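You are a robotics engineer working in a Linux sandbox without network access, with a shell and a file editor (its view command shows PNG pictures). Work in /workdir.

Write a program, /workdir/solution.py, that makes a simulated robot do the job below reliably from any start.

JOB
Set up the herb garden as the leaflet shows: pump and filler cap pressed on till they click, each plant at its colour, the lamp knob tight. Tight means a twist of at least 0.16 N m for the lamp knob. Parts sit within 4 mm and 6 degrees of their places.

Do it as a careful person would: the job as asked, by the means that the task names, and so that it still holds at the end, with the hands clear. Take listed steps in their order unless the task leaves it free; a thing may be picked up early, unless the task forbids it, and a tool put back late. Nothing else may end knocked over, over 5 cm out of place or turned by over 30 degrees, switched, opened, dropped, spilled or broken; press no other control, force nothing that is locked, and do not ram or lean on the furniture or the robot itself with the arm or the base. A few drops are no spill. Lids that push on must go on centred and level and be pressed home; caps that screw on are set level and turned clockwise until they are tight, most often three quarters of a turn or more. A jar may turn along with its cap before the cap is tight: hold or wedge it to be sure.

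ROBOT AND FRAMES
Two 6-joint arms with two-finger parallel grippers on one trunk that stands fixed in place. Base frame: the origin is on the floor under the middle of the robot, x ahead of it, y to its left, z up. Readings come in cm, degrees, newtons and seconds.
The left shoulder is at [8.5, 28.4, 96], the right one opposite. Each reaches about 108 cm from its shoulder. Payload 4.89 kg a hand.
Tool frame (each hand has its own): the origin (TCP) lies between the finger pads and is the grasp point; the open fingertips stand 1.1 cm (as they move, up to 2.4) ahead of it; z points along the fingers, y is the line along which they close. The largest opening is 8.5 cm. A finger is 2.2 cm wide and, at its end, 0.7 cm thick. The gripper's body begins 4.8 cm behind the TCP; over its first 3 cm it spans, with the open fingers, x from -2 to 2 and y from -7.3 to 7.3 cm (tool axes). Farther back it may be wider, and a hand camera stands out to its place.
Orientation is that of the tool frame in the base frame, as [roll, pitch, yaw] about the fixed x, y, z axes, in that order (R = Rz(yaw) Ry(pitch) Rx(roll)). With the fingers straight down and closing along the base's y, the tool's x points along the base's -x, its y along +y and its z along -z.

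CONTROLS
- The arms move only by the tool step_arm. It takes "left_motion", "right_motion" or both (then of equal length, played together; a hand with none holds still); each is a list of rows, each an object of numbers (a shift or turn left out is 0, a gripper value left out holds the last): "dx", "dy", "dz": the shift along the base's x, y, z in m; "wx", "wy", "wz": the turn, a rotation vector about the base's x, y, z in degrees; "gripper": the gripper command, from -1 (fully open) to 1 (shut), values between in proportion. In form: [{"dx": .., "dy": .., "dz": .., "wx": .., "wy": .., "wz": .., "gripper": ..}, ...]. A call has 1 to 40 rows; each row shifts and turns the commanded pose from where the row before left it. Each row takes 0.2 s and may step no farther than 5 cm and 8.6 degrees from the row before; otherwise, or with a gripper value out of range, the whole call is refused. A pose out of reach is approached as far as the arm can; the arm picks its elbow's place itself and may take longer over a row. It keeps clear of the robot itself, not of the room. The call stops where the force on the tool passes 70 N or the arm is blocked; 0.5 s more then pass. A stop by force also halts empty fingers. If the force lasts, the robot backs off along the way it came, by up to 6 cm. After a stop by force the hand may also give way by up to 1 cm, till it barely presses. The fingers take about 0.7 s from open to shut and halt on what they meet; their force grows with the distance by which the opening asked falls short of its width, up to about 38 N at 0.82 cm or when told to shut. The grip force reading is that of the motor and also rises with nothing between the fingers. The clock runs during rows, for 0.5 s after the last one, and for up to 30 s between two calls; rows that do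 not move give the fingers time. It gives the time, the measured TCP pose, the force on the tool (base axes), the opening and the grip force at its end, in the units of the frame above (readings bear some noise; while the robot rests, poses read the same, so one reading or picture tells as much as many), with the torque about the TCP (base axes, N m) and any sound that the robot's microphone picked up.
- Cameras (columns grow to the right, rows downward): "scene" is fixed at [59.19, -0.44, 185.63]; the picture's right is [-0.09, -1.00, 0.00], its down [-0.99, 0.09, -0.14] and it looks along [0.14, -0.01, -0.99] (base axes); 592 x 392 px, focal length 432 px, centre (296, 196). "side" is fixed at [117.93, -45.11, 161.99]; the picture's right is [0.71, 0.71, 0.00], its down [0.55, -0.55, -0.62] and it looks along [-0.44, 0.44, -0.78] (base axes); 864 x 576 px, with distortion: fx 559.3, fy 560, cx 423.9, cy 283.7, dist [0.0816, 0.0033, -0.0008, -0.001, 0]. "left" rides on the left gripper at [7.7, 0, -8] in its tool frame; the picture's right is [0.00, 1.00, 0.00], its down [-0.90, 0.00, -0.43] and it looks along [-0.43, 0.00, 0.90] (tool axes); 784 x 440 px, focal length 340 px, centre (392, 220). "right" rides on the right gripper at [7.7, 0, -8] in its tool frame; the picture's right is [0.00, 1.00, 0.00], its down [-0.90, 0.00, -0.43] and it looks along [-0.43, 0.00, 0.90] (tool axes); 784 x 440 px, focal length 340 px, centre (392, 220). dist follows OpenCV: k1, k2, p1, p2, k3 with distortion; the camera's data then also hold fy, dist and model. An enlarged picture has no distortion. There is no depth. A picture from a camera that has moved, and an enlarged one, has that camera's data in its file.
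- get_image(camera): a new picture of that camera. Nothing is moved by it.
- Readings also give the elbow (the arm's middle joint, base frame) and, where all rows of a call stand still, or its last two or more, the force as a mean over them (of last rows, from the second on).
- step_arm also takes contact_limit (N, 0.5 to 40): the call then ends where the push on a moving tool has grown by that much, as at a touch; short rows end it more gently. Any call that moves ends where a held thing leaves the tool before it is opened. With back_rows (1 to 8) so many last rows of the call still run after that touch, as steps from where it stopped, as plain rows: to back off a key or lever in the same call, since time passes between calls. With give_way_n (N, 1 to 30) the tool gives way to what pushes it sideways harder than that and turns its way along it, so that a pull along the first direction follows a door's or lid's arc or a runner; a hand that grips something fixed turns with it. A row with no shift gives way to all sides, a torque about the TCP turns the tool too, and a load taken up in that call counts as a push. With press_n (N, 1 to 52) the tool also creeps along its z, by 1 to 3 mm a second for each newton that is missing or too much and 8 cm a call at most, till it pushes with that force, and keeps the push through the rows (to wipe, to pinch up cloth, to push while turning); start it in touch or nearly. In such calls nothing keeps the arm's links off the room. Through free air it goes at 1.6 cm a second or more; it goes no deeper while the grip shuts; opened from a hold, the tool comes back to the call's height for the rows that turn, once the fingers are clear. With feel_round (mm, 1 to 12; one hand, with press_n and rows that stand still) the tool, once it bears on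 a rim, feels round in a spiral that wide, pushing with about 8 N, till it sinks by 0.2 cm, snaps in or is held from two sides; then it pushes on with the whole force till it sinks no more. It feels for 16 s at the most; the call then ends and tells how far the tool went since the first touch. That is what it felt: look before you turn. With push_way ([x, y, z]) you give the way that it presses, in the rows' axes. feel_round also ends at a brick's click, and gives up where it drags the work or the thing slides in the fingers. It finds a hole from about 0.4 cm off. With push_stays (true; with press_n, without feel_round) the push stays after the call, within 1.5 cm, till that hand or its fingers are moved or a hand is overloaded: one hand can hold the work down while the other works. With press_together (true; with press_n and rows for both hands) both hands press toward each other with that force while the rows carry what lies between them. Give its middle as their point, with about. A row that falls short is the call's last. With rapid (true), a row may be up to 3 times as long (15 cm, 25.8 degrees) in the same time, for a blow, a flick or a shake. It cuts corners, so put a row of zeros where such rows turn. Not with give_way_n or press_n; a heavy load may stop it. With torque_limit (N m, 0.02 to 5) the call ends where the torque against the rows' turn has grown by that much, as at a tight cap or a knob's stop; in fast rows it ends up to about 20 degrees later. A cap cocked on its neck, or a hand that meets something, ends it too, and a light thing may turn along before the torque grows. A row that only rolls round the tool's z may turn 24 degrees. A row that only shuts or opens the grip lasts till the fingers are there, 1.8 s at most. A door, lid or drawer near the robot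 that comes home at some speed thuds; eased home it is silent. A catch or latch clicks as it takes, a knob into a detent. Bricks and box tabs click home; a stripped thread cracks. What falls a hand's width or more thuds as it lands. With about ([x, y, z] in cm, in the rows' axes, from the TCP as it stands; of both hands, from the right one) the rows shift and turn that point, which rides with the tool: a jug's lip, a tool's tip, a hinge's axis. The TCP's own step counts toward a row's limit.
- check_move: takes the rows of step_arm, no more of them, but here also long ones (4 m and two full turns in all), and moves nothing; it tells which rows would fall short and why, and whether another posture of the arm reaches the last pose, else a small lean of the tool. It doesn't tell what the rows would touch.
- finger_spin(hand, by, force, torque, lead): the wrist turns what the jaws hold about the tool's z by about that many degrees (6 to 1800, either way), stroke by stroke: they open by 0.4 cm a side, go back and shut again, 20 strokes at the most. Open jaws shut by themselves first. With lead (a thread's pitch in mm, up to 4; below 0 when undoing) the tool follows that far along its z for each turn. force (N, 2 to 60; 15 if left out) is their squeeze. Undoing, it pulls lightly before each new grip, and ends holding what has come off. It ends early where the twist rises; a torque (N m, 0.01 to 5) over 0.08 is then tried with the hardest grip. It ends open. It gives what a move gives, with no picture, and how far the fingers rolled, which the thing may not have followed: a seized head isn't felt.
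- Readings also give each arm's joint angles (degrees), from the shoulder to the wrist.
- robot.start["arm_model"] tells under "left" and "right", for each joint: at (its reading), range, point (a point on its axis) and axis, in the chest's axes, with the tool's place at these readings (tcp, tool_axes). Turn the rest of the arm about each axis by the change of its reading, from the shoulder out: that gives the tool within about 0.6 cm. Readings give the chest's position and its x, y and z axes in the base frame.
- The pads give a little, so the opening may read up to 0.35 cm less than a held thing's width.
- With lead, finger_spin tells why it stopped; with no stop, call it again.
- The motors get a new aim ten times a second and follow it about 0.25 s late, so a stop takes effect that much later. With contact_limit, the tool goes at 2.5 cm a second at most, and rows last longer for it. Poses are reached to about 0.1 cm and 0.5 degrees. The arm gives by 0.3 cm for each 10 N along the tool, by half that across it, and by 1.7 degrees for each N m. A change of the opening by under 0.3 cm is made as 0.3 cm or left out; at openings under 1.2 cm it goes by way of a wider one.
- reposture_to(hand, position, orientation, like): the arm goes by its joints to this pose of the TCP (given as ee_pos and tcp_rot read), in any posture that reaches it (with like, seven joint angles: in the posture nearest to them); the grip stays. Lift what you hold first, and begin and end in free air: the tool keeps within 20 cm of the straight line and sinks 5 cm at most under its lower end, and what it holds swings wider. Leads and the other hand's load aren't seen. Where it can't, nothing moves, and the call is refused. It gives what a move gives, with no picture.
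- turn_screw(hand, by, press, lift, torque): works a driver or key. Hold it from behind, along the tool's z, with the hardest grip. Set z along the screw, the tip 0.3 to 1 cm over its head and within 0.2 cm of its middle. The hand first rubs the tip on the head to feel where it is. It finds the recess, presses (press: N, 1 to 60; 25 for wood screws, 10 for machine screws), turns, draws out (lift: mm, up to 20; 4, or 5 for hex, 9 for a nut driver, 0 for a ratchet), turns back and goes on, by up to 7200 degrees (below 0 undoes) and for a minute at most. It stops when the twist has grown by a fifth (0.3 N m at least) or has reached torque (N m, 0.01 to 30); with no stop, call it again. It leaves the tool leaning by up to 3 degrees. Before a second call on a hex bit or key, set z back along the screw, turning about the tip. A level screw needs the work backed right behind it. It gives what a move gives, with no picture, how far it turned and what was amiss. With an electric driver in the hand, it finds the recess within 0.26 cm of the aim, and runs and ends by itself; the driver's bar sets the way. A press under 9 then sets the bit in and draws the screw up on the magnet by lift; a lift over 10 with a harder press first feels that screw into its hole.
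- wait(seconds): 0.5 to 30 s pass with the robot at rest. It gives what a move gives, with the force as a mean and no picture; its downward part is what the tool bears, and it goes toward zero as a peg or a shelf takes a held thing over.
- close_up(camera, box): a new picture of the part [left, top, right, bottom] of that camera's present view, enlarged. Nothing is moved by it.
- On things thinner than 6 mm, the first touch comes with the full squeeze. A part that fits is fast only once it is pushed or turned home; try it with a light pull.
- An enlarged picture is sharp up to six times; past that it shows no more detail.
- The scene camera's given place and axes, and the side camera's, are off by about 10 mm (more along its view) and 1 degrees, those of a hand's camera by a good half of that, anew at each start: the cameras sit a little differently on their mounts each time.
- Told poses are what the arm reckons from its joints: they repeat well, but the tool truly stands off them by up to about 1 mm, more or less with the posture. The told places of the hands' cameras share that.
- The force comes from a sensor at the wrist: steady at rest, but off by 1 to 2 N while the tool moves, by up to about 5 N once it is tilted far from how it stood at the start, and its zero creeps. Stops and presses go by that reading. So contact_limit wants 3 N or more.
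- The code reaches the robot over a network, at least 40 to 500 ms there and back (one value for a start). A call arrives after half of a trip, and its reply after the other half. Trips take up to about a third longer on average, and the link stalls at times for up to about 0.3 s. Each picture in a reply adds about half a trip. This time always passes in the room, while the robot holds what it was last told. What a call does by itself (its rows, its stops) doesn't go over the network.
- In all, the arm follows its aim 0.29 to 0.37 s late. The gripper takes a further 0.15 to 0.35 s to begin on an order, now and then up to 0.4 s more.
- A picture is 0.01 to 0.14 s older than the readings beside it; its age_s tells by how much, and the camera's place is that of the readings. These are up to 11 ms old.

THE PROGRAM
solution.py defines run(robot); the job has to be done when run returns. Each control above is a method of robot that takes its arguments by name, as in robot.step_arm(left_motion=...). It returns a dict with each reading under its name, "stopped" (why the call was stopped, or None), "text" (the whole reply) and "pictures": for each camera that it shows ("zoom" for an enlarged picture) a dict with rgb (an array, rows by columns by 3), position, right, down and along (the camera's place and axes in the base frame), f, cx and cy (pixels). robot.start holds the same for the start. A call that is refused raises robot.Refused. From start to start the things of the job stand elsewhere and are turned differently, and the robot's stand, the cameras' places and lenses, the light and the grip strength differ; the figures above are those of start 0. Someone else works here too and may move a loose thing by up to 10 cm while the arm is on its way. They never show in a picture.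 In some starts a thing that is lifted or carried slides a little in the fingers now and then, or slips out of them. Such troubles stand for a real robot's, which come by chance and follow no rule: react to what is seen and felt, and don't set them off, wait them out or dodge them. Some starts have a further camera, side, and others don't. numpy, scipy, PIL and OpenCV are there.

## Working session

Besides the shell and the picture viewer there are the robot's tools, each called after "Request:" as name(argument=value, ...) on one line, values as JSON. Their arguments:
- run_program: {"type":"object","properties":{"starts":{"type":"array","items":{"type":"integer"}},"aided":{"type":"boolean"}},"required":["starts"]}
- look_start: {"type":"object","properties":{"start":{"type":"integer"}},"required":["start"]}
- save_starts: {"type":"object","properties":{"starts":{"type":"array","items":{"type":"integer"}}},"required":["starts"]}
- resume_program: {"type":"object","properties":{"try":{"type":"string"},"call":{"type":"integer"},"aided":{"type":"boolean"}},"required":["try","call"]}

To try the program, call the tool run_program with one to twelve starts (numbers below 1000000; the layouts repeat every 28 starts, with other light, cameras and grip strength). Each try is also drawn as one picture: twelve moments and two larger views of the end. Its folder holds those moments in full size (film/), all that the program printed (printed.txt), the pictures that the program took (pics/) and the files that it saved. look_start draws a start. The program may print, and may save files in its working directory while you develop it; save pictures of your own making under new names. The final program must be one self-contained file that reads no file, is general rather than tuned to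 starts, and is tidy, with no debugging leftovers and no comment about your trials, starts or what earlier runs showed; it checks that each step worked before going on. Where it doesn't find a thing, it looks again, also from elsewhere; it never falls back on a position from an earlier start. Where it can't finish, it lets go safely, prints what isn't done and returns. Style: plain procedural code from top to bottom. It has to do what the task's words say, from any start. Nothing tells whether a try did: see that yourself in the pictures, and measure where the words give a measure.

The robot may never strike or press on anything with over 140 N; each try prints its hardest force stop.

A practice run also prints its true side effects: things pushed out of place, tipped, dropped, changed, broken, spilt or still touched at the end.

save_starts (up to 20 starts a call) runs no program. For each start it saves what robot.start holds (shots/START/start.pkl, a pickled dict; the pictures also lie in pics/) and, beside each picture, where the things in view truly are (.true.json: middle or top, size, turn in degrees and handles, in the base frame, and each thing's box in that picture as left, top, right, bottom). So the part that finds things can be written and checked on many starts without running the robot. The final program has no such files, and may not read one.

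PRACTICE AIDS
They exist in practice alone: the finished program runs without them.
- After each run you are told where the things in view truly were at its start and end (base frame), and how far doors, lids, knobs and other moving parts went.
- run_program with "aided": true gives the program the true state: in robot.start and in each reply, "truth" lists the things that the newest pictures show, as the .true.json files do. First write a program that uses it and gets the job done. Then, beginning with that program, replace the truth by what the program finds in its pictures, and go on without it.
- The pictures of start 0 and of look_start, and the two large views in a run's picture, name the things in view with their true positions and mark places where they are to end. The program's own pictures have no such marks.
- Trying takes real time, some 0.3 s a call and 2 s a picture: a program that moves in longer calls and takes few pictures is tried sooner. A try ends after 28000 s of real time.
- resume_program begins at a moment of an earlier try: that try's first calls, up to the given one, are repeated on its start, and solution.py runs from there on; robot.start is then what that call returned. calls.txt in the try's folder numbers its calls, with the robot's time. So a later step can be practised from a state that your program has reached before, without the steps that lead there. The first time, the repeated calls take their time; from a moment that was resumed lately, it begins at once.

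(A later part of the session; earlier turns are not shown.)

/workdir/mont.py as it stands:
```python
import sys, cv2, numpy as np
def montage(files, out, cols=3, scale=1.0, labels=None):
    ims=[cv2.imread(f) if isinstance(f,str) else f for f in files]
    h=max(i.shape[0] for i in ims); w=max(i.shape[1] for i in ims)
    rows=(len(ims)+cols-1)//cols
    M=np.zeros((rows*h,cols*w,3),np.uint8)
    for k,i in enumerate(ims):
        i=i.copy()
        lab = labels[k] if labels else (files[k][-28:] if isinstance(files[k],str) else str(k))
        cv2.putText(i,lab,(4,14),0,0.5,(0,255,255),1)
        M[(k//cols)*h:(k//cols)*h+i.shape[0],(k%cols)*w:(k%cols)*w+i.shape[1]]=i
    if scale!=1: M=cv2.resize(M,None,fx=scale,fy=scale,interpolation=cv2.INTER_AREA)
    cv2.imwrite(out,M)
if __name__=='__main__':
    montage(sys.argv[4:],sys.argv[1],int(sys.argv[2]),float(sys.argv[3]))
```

Request:
run_program(starts=[63,64,65,66,67,79,83])

```text
start 63: the program ran to its end; ended at 1145 s after 361 calls; force stops 0; side effects: none; picture: runs/045_start63/film.png
truly, at the start (base frame, cm): garden tank middle [90.9, 3.1, 78.1], turned -80.0 degrees; planting deck middle [69.7, 1.3, 75.1], turned -94.0 degrees; grow basket middle [65.8, 41.6, 76.9], turned -84.0 degrees; purple basil seedling middle [89.3, 39.4, 78.8], turned -73.0 degrees; grow basket middle [66.5, 35.4, 76.9], turned -84.0 degrees; purple basil seedling middle [87.0, 25.7, 78.8], turned -23.0 degrees; grow basket middle [67.1, 29.2, 76.9], turned -84.0 degrees; rosemary seedling middle [92.9, 27.6, 79.9], turned 27.0 degrees; grow basket middle [72.0, 42.2, 76.9], turned -84.0 degrees; rosemary seedling middle [85.2, 31.7, 79.9], turned 77.0 degrees; grow basket middle [72.7, 36.1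, 76.9], turned -84.0 degrees; seed plug middle [83.3, 37.6, 77.2], turned 127.0 degrees; grow basket middle [73.3, 29.9, 76.9], turned -84.0 degrees; seed plug middle [91.1, 33.5, 77.2], turned 177.0 degrees; clear dome middle [94.3, -18.9, 75.8], turned -77.0 degrees; clear dome middle [93.2, -29.3, 75.8], turned -91.0 degrees
truly, at the end (base frame, cm): garden tank middle [74.0, 0.9, 78.1], turned -90.0 degrees; planting deck middle [72.3, 0.8, 82.5], turned -90.0 degrees; grow basket middle [68.7, 6.6, 80.5], turned -90.0 degrees; purple basil seedling middle [75.9, 6.6, 82.8], turned -6.0 degrees; grow basket middle [68.8, -4.9, 80.5], turned -46.0 degrees; purple basil seedling middle [68.8, -4.9, 82.8], turned -31.0 degrees; grow basket middle [72.3, -10.7, 80.5], turned -135.0 degrees; rosemary seedling middle [75.9, -4.9, 83.9], turned 40.0 degrees; grow basket middle [72.3, 12.4, 80.5], turned 0.0 degrees; rosemary seedling middle [68.7, 6.6, 83.9], turned 90.0 degrees; grow basket middle [76.0, 6.6, 80.5], turned -45.0 degrees; seed plug middle [72.3, -10.7, 81.2], turned 125.0 degrees; grow basket middle [75.9, -5.0, 80.5], turned -31.0 degrees; seed plug middle [72.4, 12.4, 81.2], turned 175.0 degrees; clear dome middle [72.3, 12.3, 83.8], turned -77.0 degrees; clear dome middle [72.3, -10.6, 83.8], turned -92.0 degrees
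The herb garden is set up.

start 64: the program ran to its end; ended at 1108 s after 372 calls; force stops 0; side effects: none; picture: runs/045_start64/film.png
truly, at the start (base frame, cm): garden tank middle [91.3, 5.0, 78.1], turned -85.0 degrees; planting deck middle [68.1, 3.9, 75.1], turned -90.0 degrees; grow basket middle [66.5, 42.7, 76.9], turned -91.0 degrees; purple basil seedling middle [92.9, 40.1, 78.8], turned -106.0 degrees; grow basket middle [66.4, 36.5, 76.9], turned -91.0 degrees; purple basil seedling middle [83.5, 30.0, 78.8], turned -56.0 degrees; grow basket middle [66.2, 30.3, 76.9], turned -91.0 degrees; rosemary seedling middle [89.4, 28.2, 79.9], turned -6.0 degrees; grow basket middle [72.7, 42.6, 76.9], turned -91.0 degrees; rosemary seedling middle [85.2, 35.9, 79.9], turned 44.0 degrees; grow basket middle [72.6, 36.4, 76.9], turned -91.0 degrees; seed plug middle [87.0, 41.9, 77.2], turned 94.0 degrees; grow basket middle [72.4, 30.2, 76.9], turned -91.0 degrees; seed plug middle [91.2, 34.2, 77.2], turned 144.0 degrees; clear dome middle [91.1, -18.3, 75.8], turned -109.0 degrees; clear dome middle [95.8, -27.5, 75.8], turned -103.0 degrees
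truly, at the end (base frame, cm): garden tank middle [74.8, -0.8, 78.1], turned -90.0 degrees; planting deck middle [73.2, -0.8, 82.5], turned -90.0 degrees; grow basket middle [69.6, 5.0, 80.5], turned -90.0 degrees; purple basil seedling middle [76.7, 5.0, 82.8], turned 179.0 degrees; grow basket middle [69.7, -6.6, 80.5], turned -132.0 degrees; purple basil seedling middle [69.7, -6.6, 82.8], turned -46.0 degrees; grow basket middle [73.2, -12.3, 80.5], turned -46.0 degrees; rosemary seedling middle [76.8, -6.7, 83.9], turned -20.0 degrees; grow basket middle [73.2, 10.7, 80.5], turned 0.0 degrees; rosemary seedling middle [69.6, 5.1, 83.9], turned 30.0 degrees; grow basket middle [76.8, 5.0, 80.5], turned -152.0 degrees; seed plug middle [73.2, -12.2, 81.2], turned 111.0 degrees; grow basket middle [76.8, -6.7, 80.5], turned -149.0 degrees; seed plug middle [73.3, 10.7, 81.2], turned 145.0 degrees; clear dome middle [73.2, -12.3, 83.8], turned -108.0 degrees; clear dome middle [73.2, 10.7, 83.8], turned -103.0 degrees
pump: the fingers did not close on the pump
The herb garden is set up.

start 65: the program ran to its end; ended at 1378 s after 459 calls; force stops 0; side effects: none; picture: runs/045_start65/film.png
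truly, at the start (base frame, cm): garden tank middle [89.9, 3.4, 78.1], turned -90.0 degrees; planting deck middle [68.9, 9.3, 75.1], turned -89.0 degrees; grow basket middle [66.3, 42.2, 76.9], turned -67.0 degrees; purple basil seedling middle [93.6, 42.6, 78.8], turned -85.0 degrees; grow basket middle [68.7, 36.5, 76.9], turned -67.0 degrees; purple basil seedling middle [88.5, 29.8, 78.8], turned -35.0 degrees; grow basket middle [71.2, 30.8, 76.9], turned -67.0 degrees; rosemary seedling middle [94.7, 30.3, 79.9], turned 15.0 degrees; grow basket middle [72.0, 44.6, 76.9], turned -67.0 degrees; rosemary seedling middle [88.0, 35.9, 79.9], turned 65.0 degrees; grow basket middle [74.4, 38.9, 76.9], turned -67.0 degrees; seed plug middle [87.4, 42.1, 77.2], turned 115.0 degrees; grow basket middle [76.9, 33.2, 76.9], turned -67.0 degrees; seed plug middle [94.1, 36.5, 77.2], turned 165.0 degrees; clear dome middle [92.9, -16.2, 75.8], turned -107.0 degrees; clear dome middle [94.1, -26.1, 75.8], turned -104.0 degrees
truly, at the end (base frame, cm): garden tank middle [78.6, 9.4, 78.1], turned -81.0 degrees; planting deck middle [76.9, 9.2, 82.5], turned -82.0 degrees; grow basket middle [72.5, 14.4, 80.5], turned -66.0 degrees; purple basil seedling middle [79.6, 15.5, 82.8], turned -10.0 degrees; grow basket middle [74.2, 2.9, 80.5], turned -36.0 degrees; purple basil seedling middle [74.1, 2.8, 82.8], turned -21.0 degrees; grow basket middle [78.5, -2.2, 80.5], turned -126.0 degrees; rosemary seedling middle [81.2, 4.0, 83.9], turned 19.0 degrees; grow basket middle [75.2, 20.6, 80.5], turned -156.0 degrees; rosemary seedling middle [72.4, 14.4, 83.9], turned 68.0 degrees; grow basket middle [79.7, 15.5, 80.5], turned -37.0 degrees; seed plug middle [78.5,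 -2.1, 81.2], turned 119.0 degrees; grow basket middle [81.3, 4.1, 80.5], turned -35.0 degrees; seed plug middle [75.3, 20.5, 81.2], turned 154.0 degrees; clear dome middle [75.2, 20.6, 83.8], turned -99.0 degrees; clear dome middle [78.5, -2.1, 83.8], turned -96.0 degrees
pump: it slipped out of the fingers
pump: it slipped out of the fingers
lamp: there is no room or reach to set the lamp in its place
lamp: it met nothing at its place
lamp: there is no room or reach to set the lamp in its place
lamp: there is no room or reach to set the lamp in its place
The herb garden is set up.

start 66: the program ran to its end; ended at 1003 s after 362 calls; force stops 0; side effects: none; picture: runs/045_start66/film.png
truly, at the start (base frame, cm): garden tank middle [90.0, 1.7, 78.1], turned -93.0 degrees; planting deck middle [72.0, 5.1, 75.1], turned -91.0 degrees; grow basket middle [69.9, 41.1, 76.9], turned -91.0 degrees; purple basil seedling middle [92.0, 38.6, 78.8], turned -88.0 degrees; grow basket middle [69.8, 34.9, 76.9], turned -91.0 degrees; purple basil seedling middle [86.3, 26.0, 78.8], turned -38.0 degrees; grow basket middle [69.7, 28.7, 76.9], turned -91.0 degrees; rosemary seedling middle [92.5, 26.2, 79.9], turned 12.0 degrees; grow basket middle [76.1, 41.0, 76.9], turned -91.0 degrees; rosemary seedling middle [86.0, 32.2, 79.9], turned 62.0 degrees; grow basket middle [76.0, 34.8, 76.9], turned -91.0 degrees; seed plug middle [85.8, 38.4, 77.2], turned 112.0 degrees; grow basket middle [75.9, 28.6, 76.9], turned -91.0 degrees; seed plug middle [92.2, 32.4, 77.2], turned 162.0 degrees; clear dome middle [99.7, -17.9, 75.8], turned -78.0 degrees; clear dome middle [100.3, -25.8, 75.8], turned -69.0 degrees
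truly, at the end (base frame, cm): garden tank middle [74.1, -0.3, 78.1], turned -90.0 degrees; planting deck middle [72.4, -0.3, 82.5], turned -90.0 degrees; grow basket middle [68.9, 5.5, 80.5], turned -90.0 degrees; purple basil seedling middle [76.0, 5.6, 82.8], turned 5.0 degrees; grow basket middle [68.9, -6.1, 80.5], turned -134.0 degrees; purple basil seedling middle [68.9, -6.1, 82.8], turned -49.0 degrees; grow basket middle [72.4, -11.8, 80.5], turned -46.0 degrees; rosemary seedling middle [75.8, -6.2, 83.9], turned 10.0 degrees; grow basket middle [72.4, 11.2, 80.5], turned -180.0 degrees; rosemary seedling middle [68.8, 5.5, 83.9], turned 71.0 degrees; grow basket middle [76.1, 5.5, 80.5], turned -134.0 degrees; seed plug middle [72.4, -11.8, 81.2], turned 110.0 degrees; grow basket middle [75.9, -6.2, 80.5], turned -150.0 degrees; seed plug middle [72.5, 11.2, 81.2], turned 160.0 degrees; clear dome middle [72.4, 11.1, 83.8], turned -136.0 degrees; clear dome middle [72.4, -11.9, 83.8], turned -85.0 degrees
The herb garden is set up.

start 67: the program ran to its end; ended at 1084 s after 371 calls; force stops 0; side effects: none; picture: runs/045_start67/film.png
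truly, at the start (base frame, cm): garden tank middle [87.8, 1.8, 78.1], turned -88.0 degrees; planting deck middle [68.5, 2.2, 75.1], turned -91.0 degrees; grow basket middle [74.3, 40.8, 76.9], turned -113.0 degrees; purple basil seedling middle [96.4, 41.8, 78.8], turned -70.0 degrees; grow basket middle [72.0, 35.1, 76.9], turned -113.0 degrees; purple basil seedling middle [94.9, 28.1, 78.8], turned -20.0 degrees; grow basket middle [69.6, 29.3, 76.9], turned -113.0 degrees; rosemary seedling middle [100.7, 30.2, 79.9], turned 30.0 degrees; grow basket middle [80.1, 38.4, 76.9], turned -113.0 degrees; rosemary seedling middle [92.8, 33.9, 79.9], turned 80.0 degrees; grow basket middle [77.7, 32.7, 76.9], turned -113.0 degrees; seed plug middle [90.6, 39.7, 77.2], turned 130.0 degrees; grow basket middle [75.3, 27.0, 76.9], turned -113.0 degrees; seed plug middle [98.6, 36.0, 77.2], turned -180.0 degrees; clear dome middle [93.4, -17.8, 75.8], turned -96.0 degrees; clear dome middle [90.7, -24.9, 75.8], turned -112.0 degrees
truly, at the end (base frame, cm): garden tank middle [72.3, 2.5, 78.1], turned -91.0 degrees; planting deck middle [70.6, 2.6, 82.5], turned -92.0 degrees; grow basket middle [67.2, 8.5, 80.5], turned -107.0 degrees; purple basil seedling middle [74.4, 8.3, 82.8], turned -1.0 degrees; grow basket middle [66.9, -3.1, 80.5], turned -139.0 degrees; purple basil seedling middle [66.9, -3.0, 82.8], turned -30.0 degrees; grow basket middle [70.3, -8.9, 80.5], turned -52.0 degrees; rosemary seedling middle [74.1, -3.3, 83.9], turned 39.0 degrees; grow basket middle [70.9, 14.1, 80.5], turned 163.0 degrees; rosemary seedling middle [67.1, 8.5, 83.9], turned 89.0 degrees; grow basket middle [74.5, 8.2, 80.5], turned -135.0 degrees; seed plug middle [70.3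, -8.9, 81.2], turned 124.0 degrees; grow basket middle [74.1, -3.3, 80.5], turned -150.0 degrees; seed plug middle [70.9, 14.1, 81.2], turned 174.0 degrees; clear dome middle [70.4, -8.9, 83.8], turned -111.0 degrees; clear dome middle [71.0, 14.0, 83.8], turned -113.0 degrees
pump: the fingers did not close on the pump
The herb garden is set up.

start 79: the program ran to its end; ended at 1081 s after 376 calls; force stops 0; side effects: none; picture: runs/045_start79/film.png
truly, at the start (base frame, cm): garden tank middle [89.0, 3.1, 78.1], turned -92.0 degrees; planting deck middle [70.4, 3.4, 75.1], turned -92.0 degrees; grow basket middle [68.8, 39.2, 76.9], turned -88.0 degrees; purple basil seedling middle [91.7, 38.8, 78.8], turned -98.0 degrees; grow basket middle [69.1, 33.0, 76.9], turned -88.0 degrees; purple basil seedling middle [83.8, 27.4, 78.8], turned -48.0 degrees; grow basket middle [69.3, 26.8, 76.9], turned -88.0 degrees; rosemary seedling middle [90.0, 26.5, 79.9], turned 2.0 degrees; grow basket middle [75.0, 39.4, 76.9], turned -88.0 degrees; rosemary seedling middle [84.7, 33.5, 79.9], turned 52.0 degrees; grow basket middle [75.2, 33.2, 76.9], turned -88.0 degrees; seed plug middle [85.5, 39.6, 77.2], turned 102.0 degrees; grow basket middle [75.5, 27.0, 76.9], turned -88.0 degrees; seed plug middle [90.8, 32.6, 77.2], turned 152.0 degrees; clear dome middle [97.1, -18.1, 75.8], turned -87.0 degrees; clear dome middle [97.6, -26.4, 75.8], turned -98.0 degrees
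truly, at the end (base frame, cm): garden tank middle [72.9, 2.5, 78.1], turned -90.0 degrees; planting deck middle [71.2, 2.5, 82.5], turned -90.0 degrees; grow basket middle [67.6, 8.4, 80.5], turned -90.0 degrees; purple basil seedling middle [74.9, 8.5, 82.8], turned -1.0 degrees; grow basket middle [67.7, -3.2, 80.5], turned -47.0 degrees; purple basil seedling middle [67.6, -3.2, 82.8], turned -30.0 degrees; grow basket middle [71.2, -8.9, 80.5], turned -134.0 degrees; rosemary seedling middle [74.7, -3.2, 83.9], turned 10.0 degrees; grow basket middle [71.3, 14.0, 80.5], turned -179.0 degrees; rosemary seedling middle [67.6, 8.4, 83.9], turned 82.0 degrees; grow basket middle [74.9, 8.4, 80.5], turned -44.0 degrees; seed plug middle [71.3, -8.9, 81.2], turned 95.0 degrees; grow basket middle [74.8, -3.2, 80.5], turned -42.0 degrees; seed plug middle [71.3, 14.0, 81.2], turned 129.0 degrees; clear dome middle [71.3, 14.0, 83.8], turned -87.0 degrees; clear dome middle [71.2, -8.9, 83.8], turned -99.0 degrees
The herb garden is set up.

start 83: the program ran to its end; ended at 1062 s after 374 calls; force stops 0; side effects: none; picture: runs/045_start83/film.png
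truly, at the start (base frame, cm): garden tank middle [91.4, 4.6, 78.1], turned -99.0 degrees; planting deck middle [71.7, 5.6, 75.1], turned -91.0 degrees; grow basket middle [68.7, 43.0, 76.9], turned -91.0 degrees; purple basil seedling middle [91.3, 40.8, 78.8], turned -92.0 degrees; grow basket middle [68.6, 36.8, 76.9], turned -91.0 degrees; purple basil seedling middle [84.6, 28.7, 78.8], turned -42.0 degrees; grow basket middle [68.5, 30.6, 76.9], turned -91.0 degrees; rosemary seedling middle [90.8, 28.4, 79.9], turned 8.0 degrees; grow basket middle [74.9, 42.9, 76.9], turned -91.0 degrees; rosemary seedling middle [84.8, 34.8, 79.9], turned 58.0 degrees; grow basket middle [74.8, 36.7, 76.9], turned -91.0 degrees; seed plug middle [85.1, 41.0, 77.2], turned 108.0 degrees; grow basket middle [74.7, 30.5, 76.9], turned -91.0 degrees; seed plug middle [91.0, 34.6, 77.2], turned 158.0 degrees; clear dome middle [94.6, -17.8, 75.8], turned -64.0 degrees; clear dome middle [94.2, -25.7, 75.8], turned -85.0 degrees
truly, at the end (base frame, cm): garden tank middle [71.2, 4.9, 78.1], turned -90.0 degrees; planting deck middle [69.5, 4.8, 82.5], turned -90.0 degrees; grow basket middle [65.9, 10.6, 80.5], turned -90.0 degrees; purple basil seedling middle [73.1, 10.7, 82.8], turned -4.0 degrees; grow basket middle [66.0, -1.0, 80.5], turned -132.0 degrees; purple basil seedling middle [66.0, -1.0, 82.8], turned -45.0 degrees; grow basket middle [69.5, -6.7, 80.5], turned -54.0 degrees; rosemary seedling middle [73.0, -1.0, 83.9], turned 10.0 degrees; grow basket middle [69.5, 16.2, 80.5], turned 179.0 degrees; rosemary seedling middle [65.9, 10.6, 83.9], turned 61.0 degrees; grow basket middle [73.1, 10.6, 80.5], turned -145.0 degrees; seed plug middle [69.6, -6.7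, 81.2], turned 109.0 degrees; grow basket middle [73.1, -1.0, 80.5], turned -143.0 degrees; seed plug middle [69.5, 16.3, 81.2], turned 146.0 degrees; clear dome middle [69.5, -6.8, 83.8], turned -64.0 degrees; clear dome middle [69.4, 16.2, 83.8], turned -73.0 degrees
post: it did not go in
The herb garden is set up.
```

```bash
cd /workdir && cat ends.py && python3 lint.py; cmp solution.py final_v4.py && echo same; python3 ends.py 44; ls runs | tail -16
```

```text
import sys,glob,cv2,re,numpy as np
from mont import montage
ims=[];lab=[]
for d in sorted(sum([glob.glob('runs/%03d_start*'%int(r)) for r in sys.argv[1:]],[])):
    im=cv2.imread(sorted(glob.glob(d+'/film/*.png'))[-1]); h,w=im.shape[:2]
    a=im[int(.2*h):int(.75*h),int(.22*w):int(.72*w)]
    b=cv2.imread(sorted(f for f in glob.glob(d+'/pics/*.png') if 'scene' not in f and 'side' not in f)[-1])[60:440,190:594]
    a=cv2.resize(a,(330,240)); b=cv2.resize(b,(255,240))
    x=np.hstack([a,b]); ims.append(np.clip((x/255.)**.8*275,0,255).astype(np.uint8)); lab.append(d.split('_')[1])
montage(ims,'v/a.png',2,1.0,lab)
unused top ['run']
disc unused set() undefined {'y', 'x'} shadows set()
slab unused set() undefined {'y', 'x', 'corner'} shadows set()
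same
043_start86
043_start96
044_start56
044_start57
044_start58
044_start59
044_start60
044_start61
044_start62
045_start63
045_start64
045_start65
045_start66
045_start67
045_start79
045_start83
```

View /workdir/v/a.png

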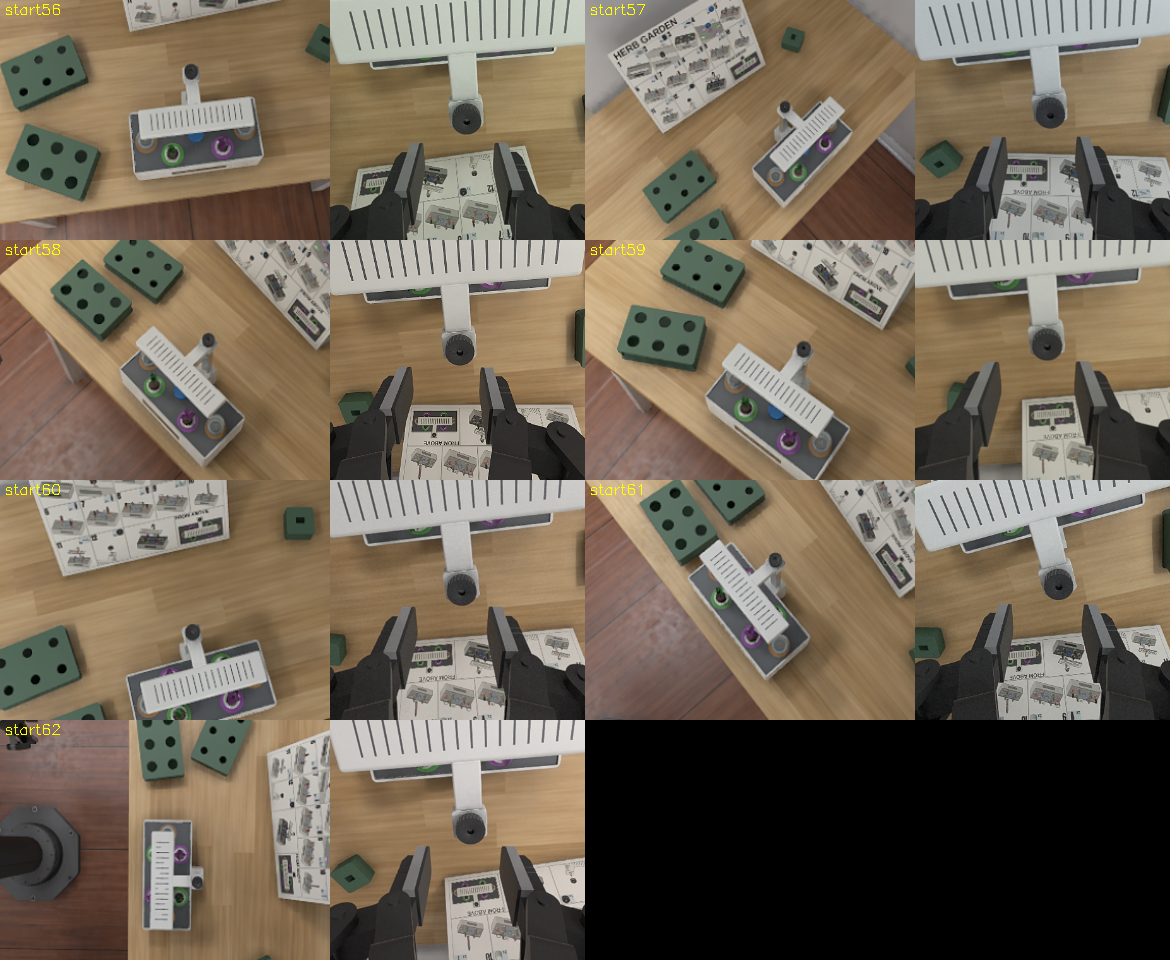

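```bash
cd /workdir && python3 ends.py 45; cat runs/045_start65/printed.txt; echo; cat runs/045_start83/printed.txt; ls runs/045_start65 runs/045_start65/film; ls runs/045_start65/pics | wc -l
```

```text
pump: it slipped out of the fingers
pump: it slipped out of the fingers
lamp: there is no room or reach to set the lamp in its place
lamp: it met nothing at its place
lamp: there is no room or reach to set the lamp in its place
lamp: there is no room or reach to set the lamp in its place
The herb garden is set up.

post: it did not go in
The herb garden is set up.
runs/045_start65:
calls.txt
film
film.png
pics
printed.txt
solution.py

runs/045_start65/film:
00_0s.png
01_57s.png
02_88s.png
03_134s.png
04_237s.png
05_297s.png
06_421s.png
07_530s.png
08_750s.png
09_1024s.png
10_1142s.png
11_1378s.png
236
```

View /workdir/v/a.png

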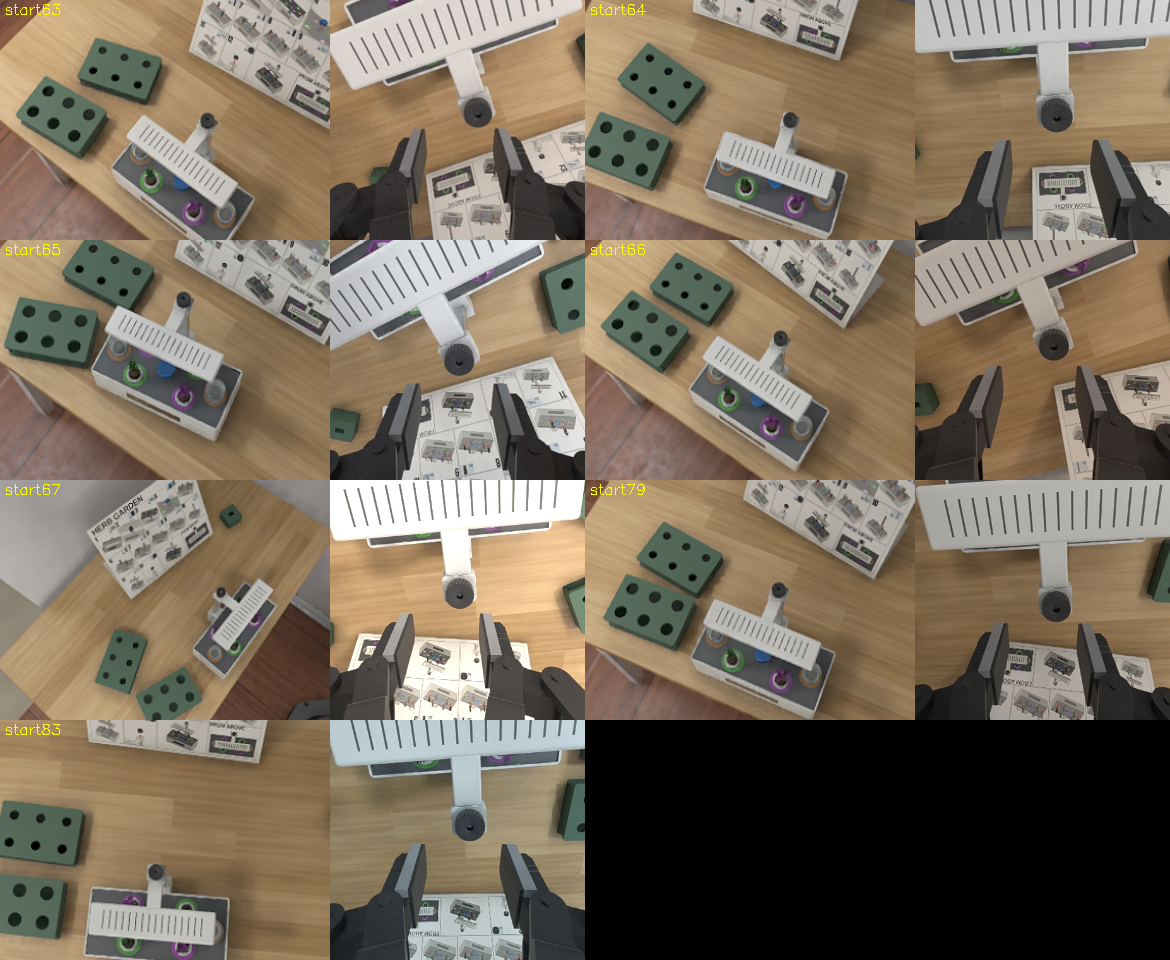

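```bash
cd /workdir && tail -12 runs/045_start65/calls.txt | cut -c1-260; grep -n "def fit_knob\|def tighten\|def .*knob\|def .*lamp\|def pull\|def .*tank" solution.py; wc -l solution.py
```

```text
448 1337.9 s finger_spin
449 1338.1 s get_image
450 1339.7 s step_arm
451 1354.7 s finger_spin
452 1354.8 s get_image
453 1356.8 s step_arm
454 1369.8 s finger_spin
455 1370.0 s get_image
456 1371.2 s step_arm
457 1373.7 s step_arm
458 1373.8 s get_image
459 1377.6 s step_arm
1417:def reach_to_stud(hand, tank):
1438:def pull_tank():
1493:def fit_lamp():
1526:def fit_knob():
1564 solution.py
```

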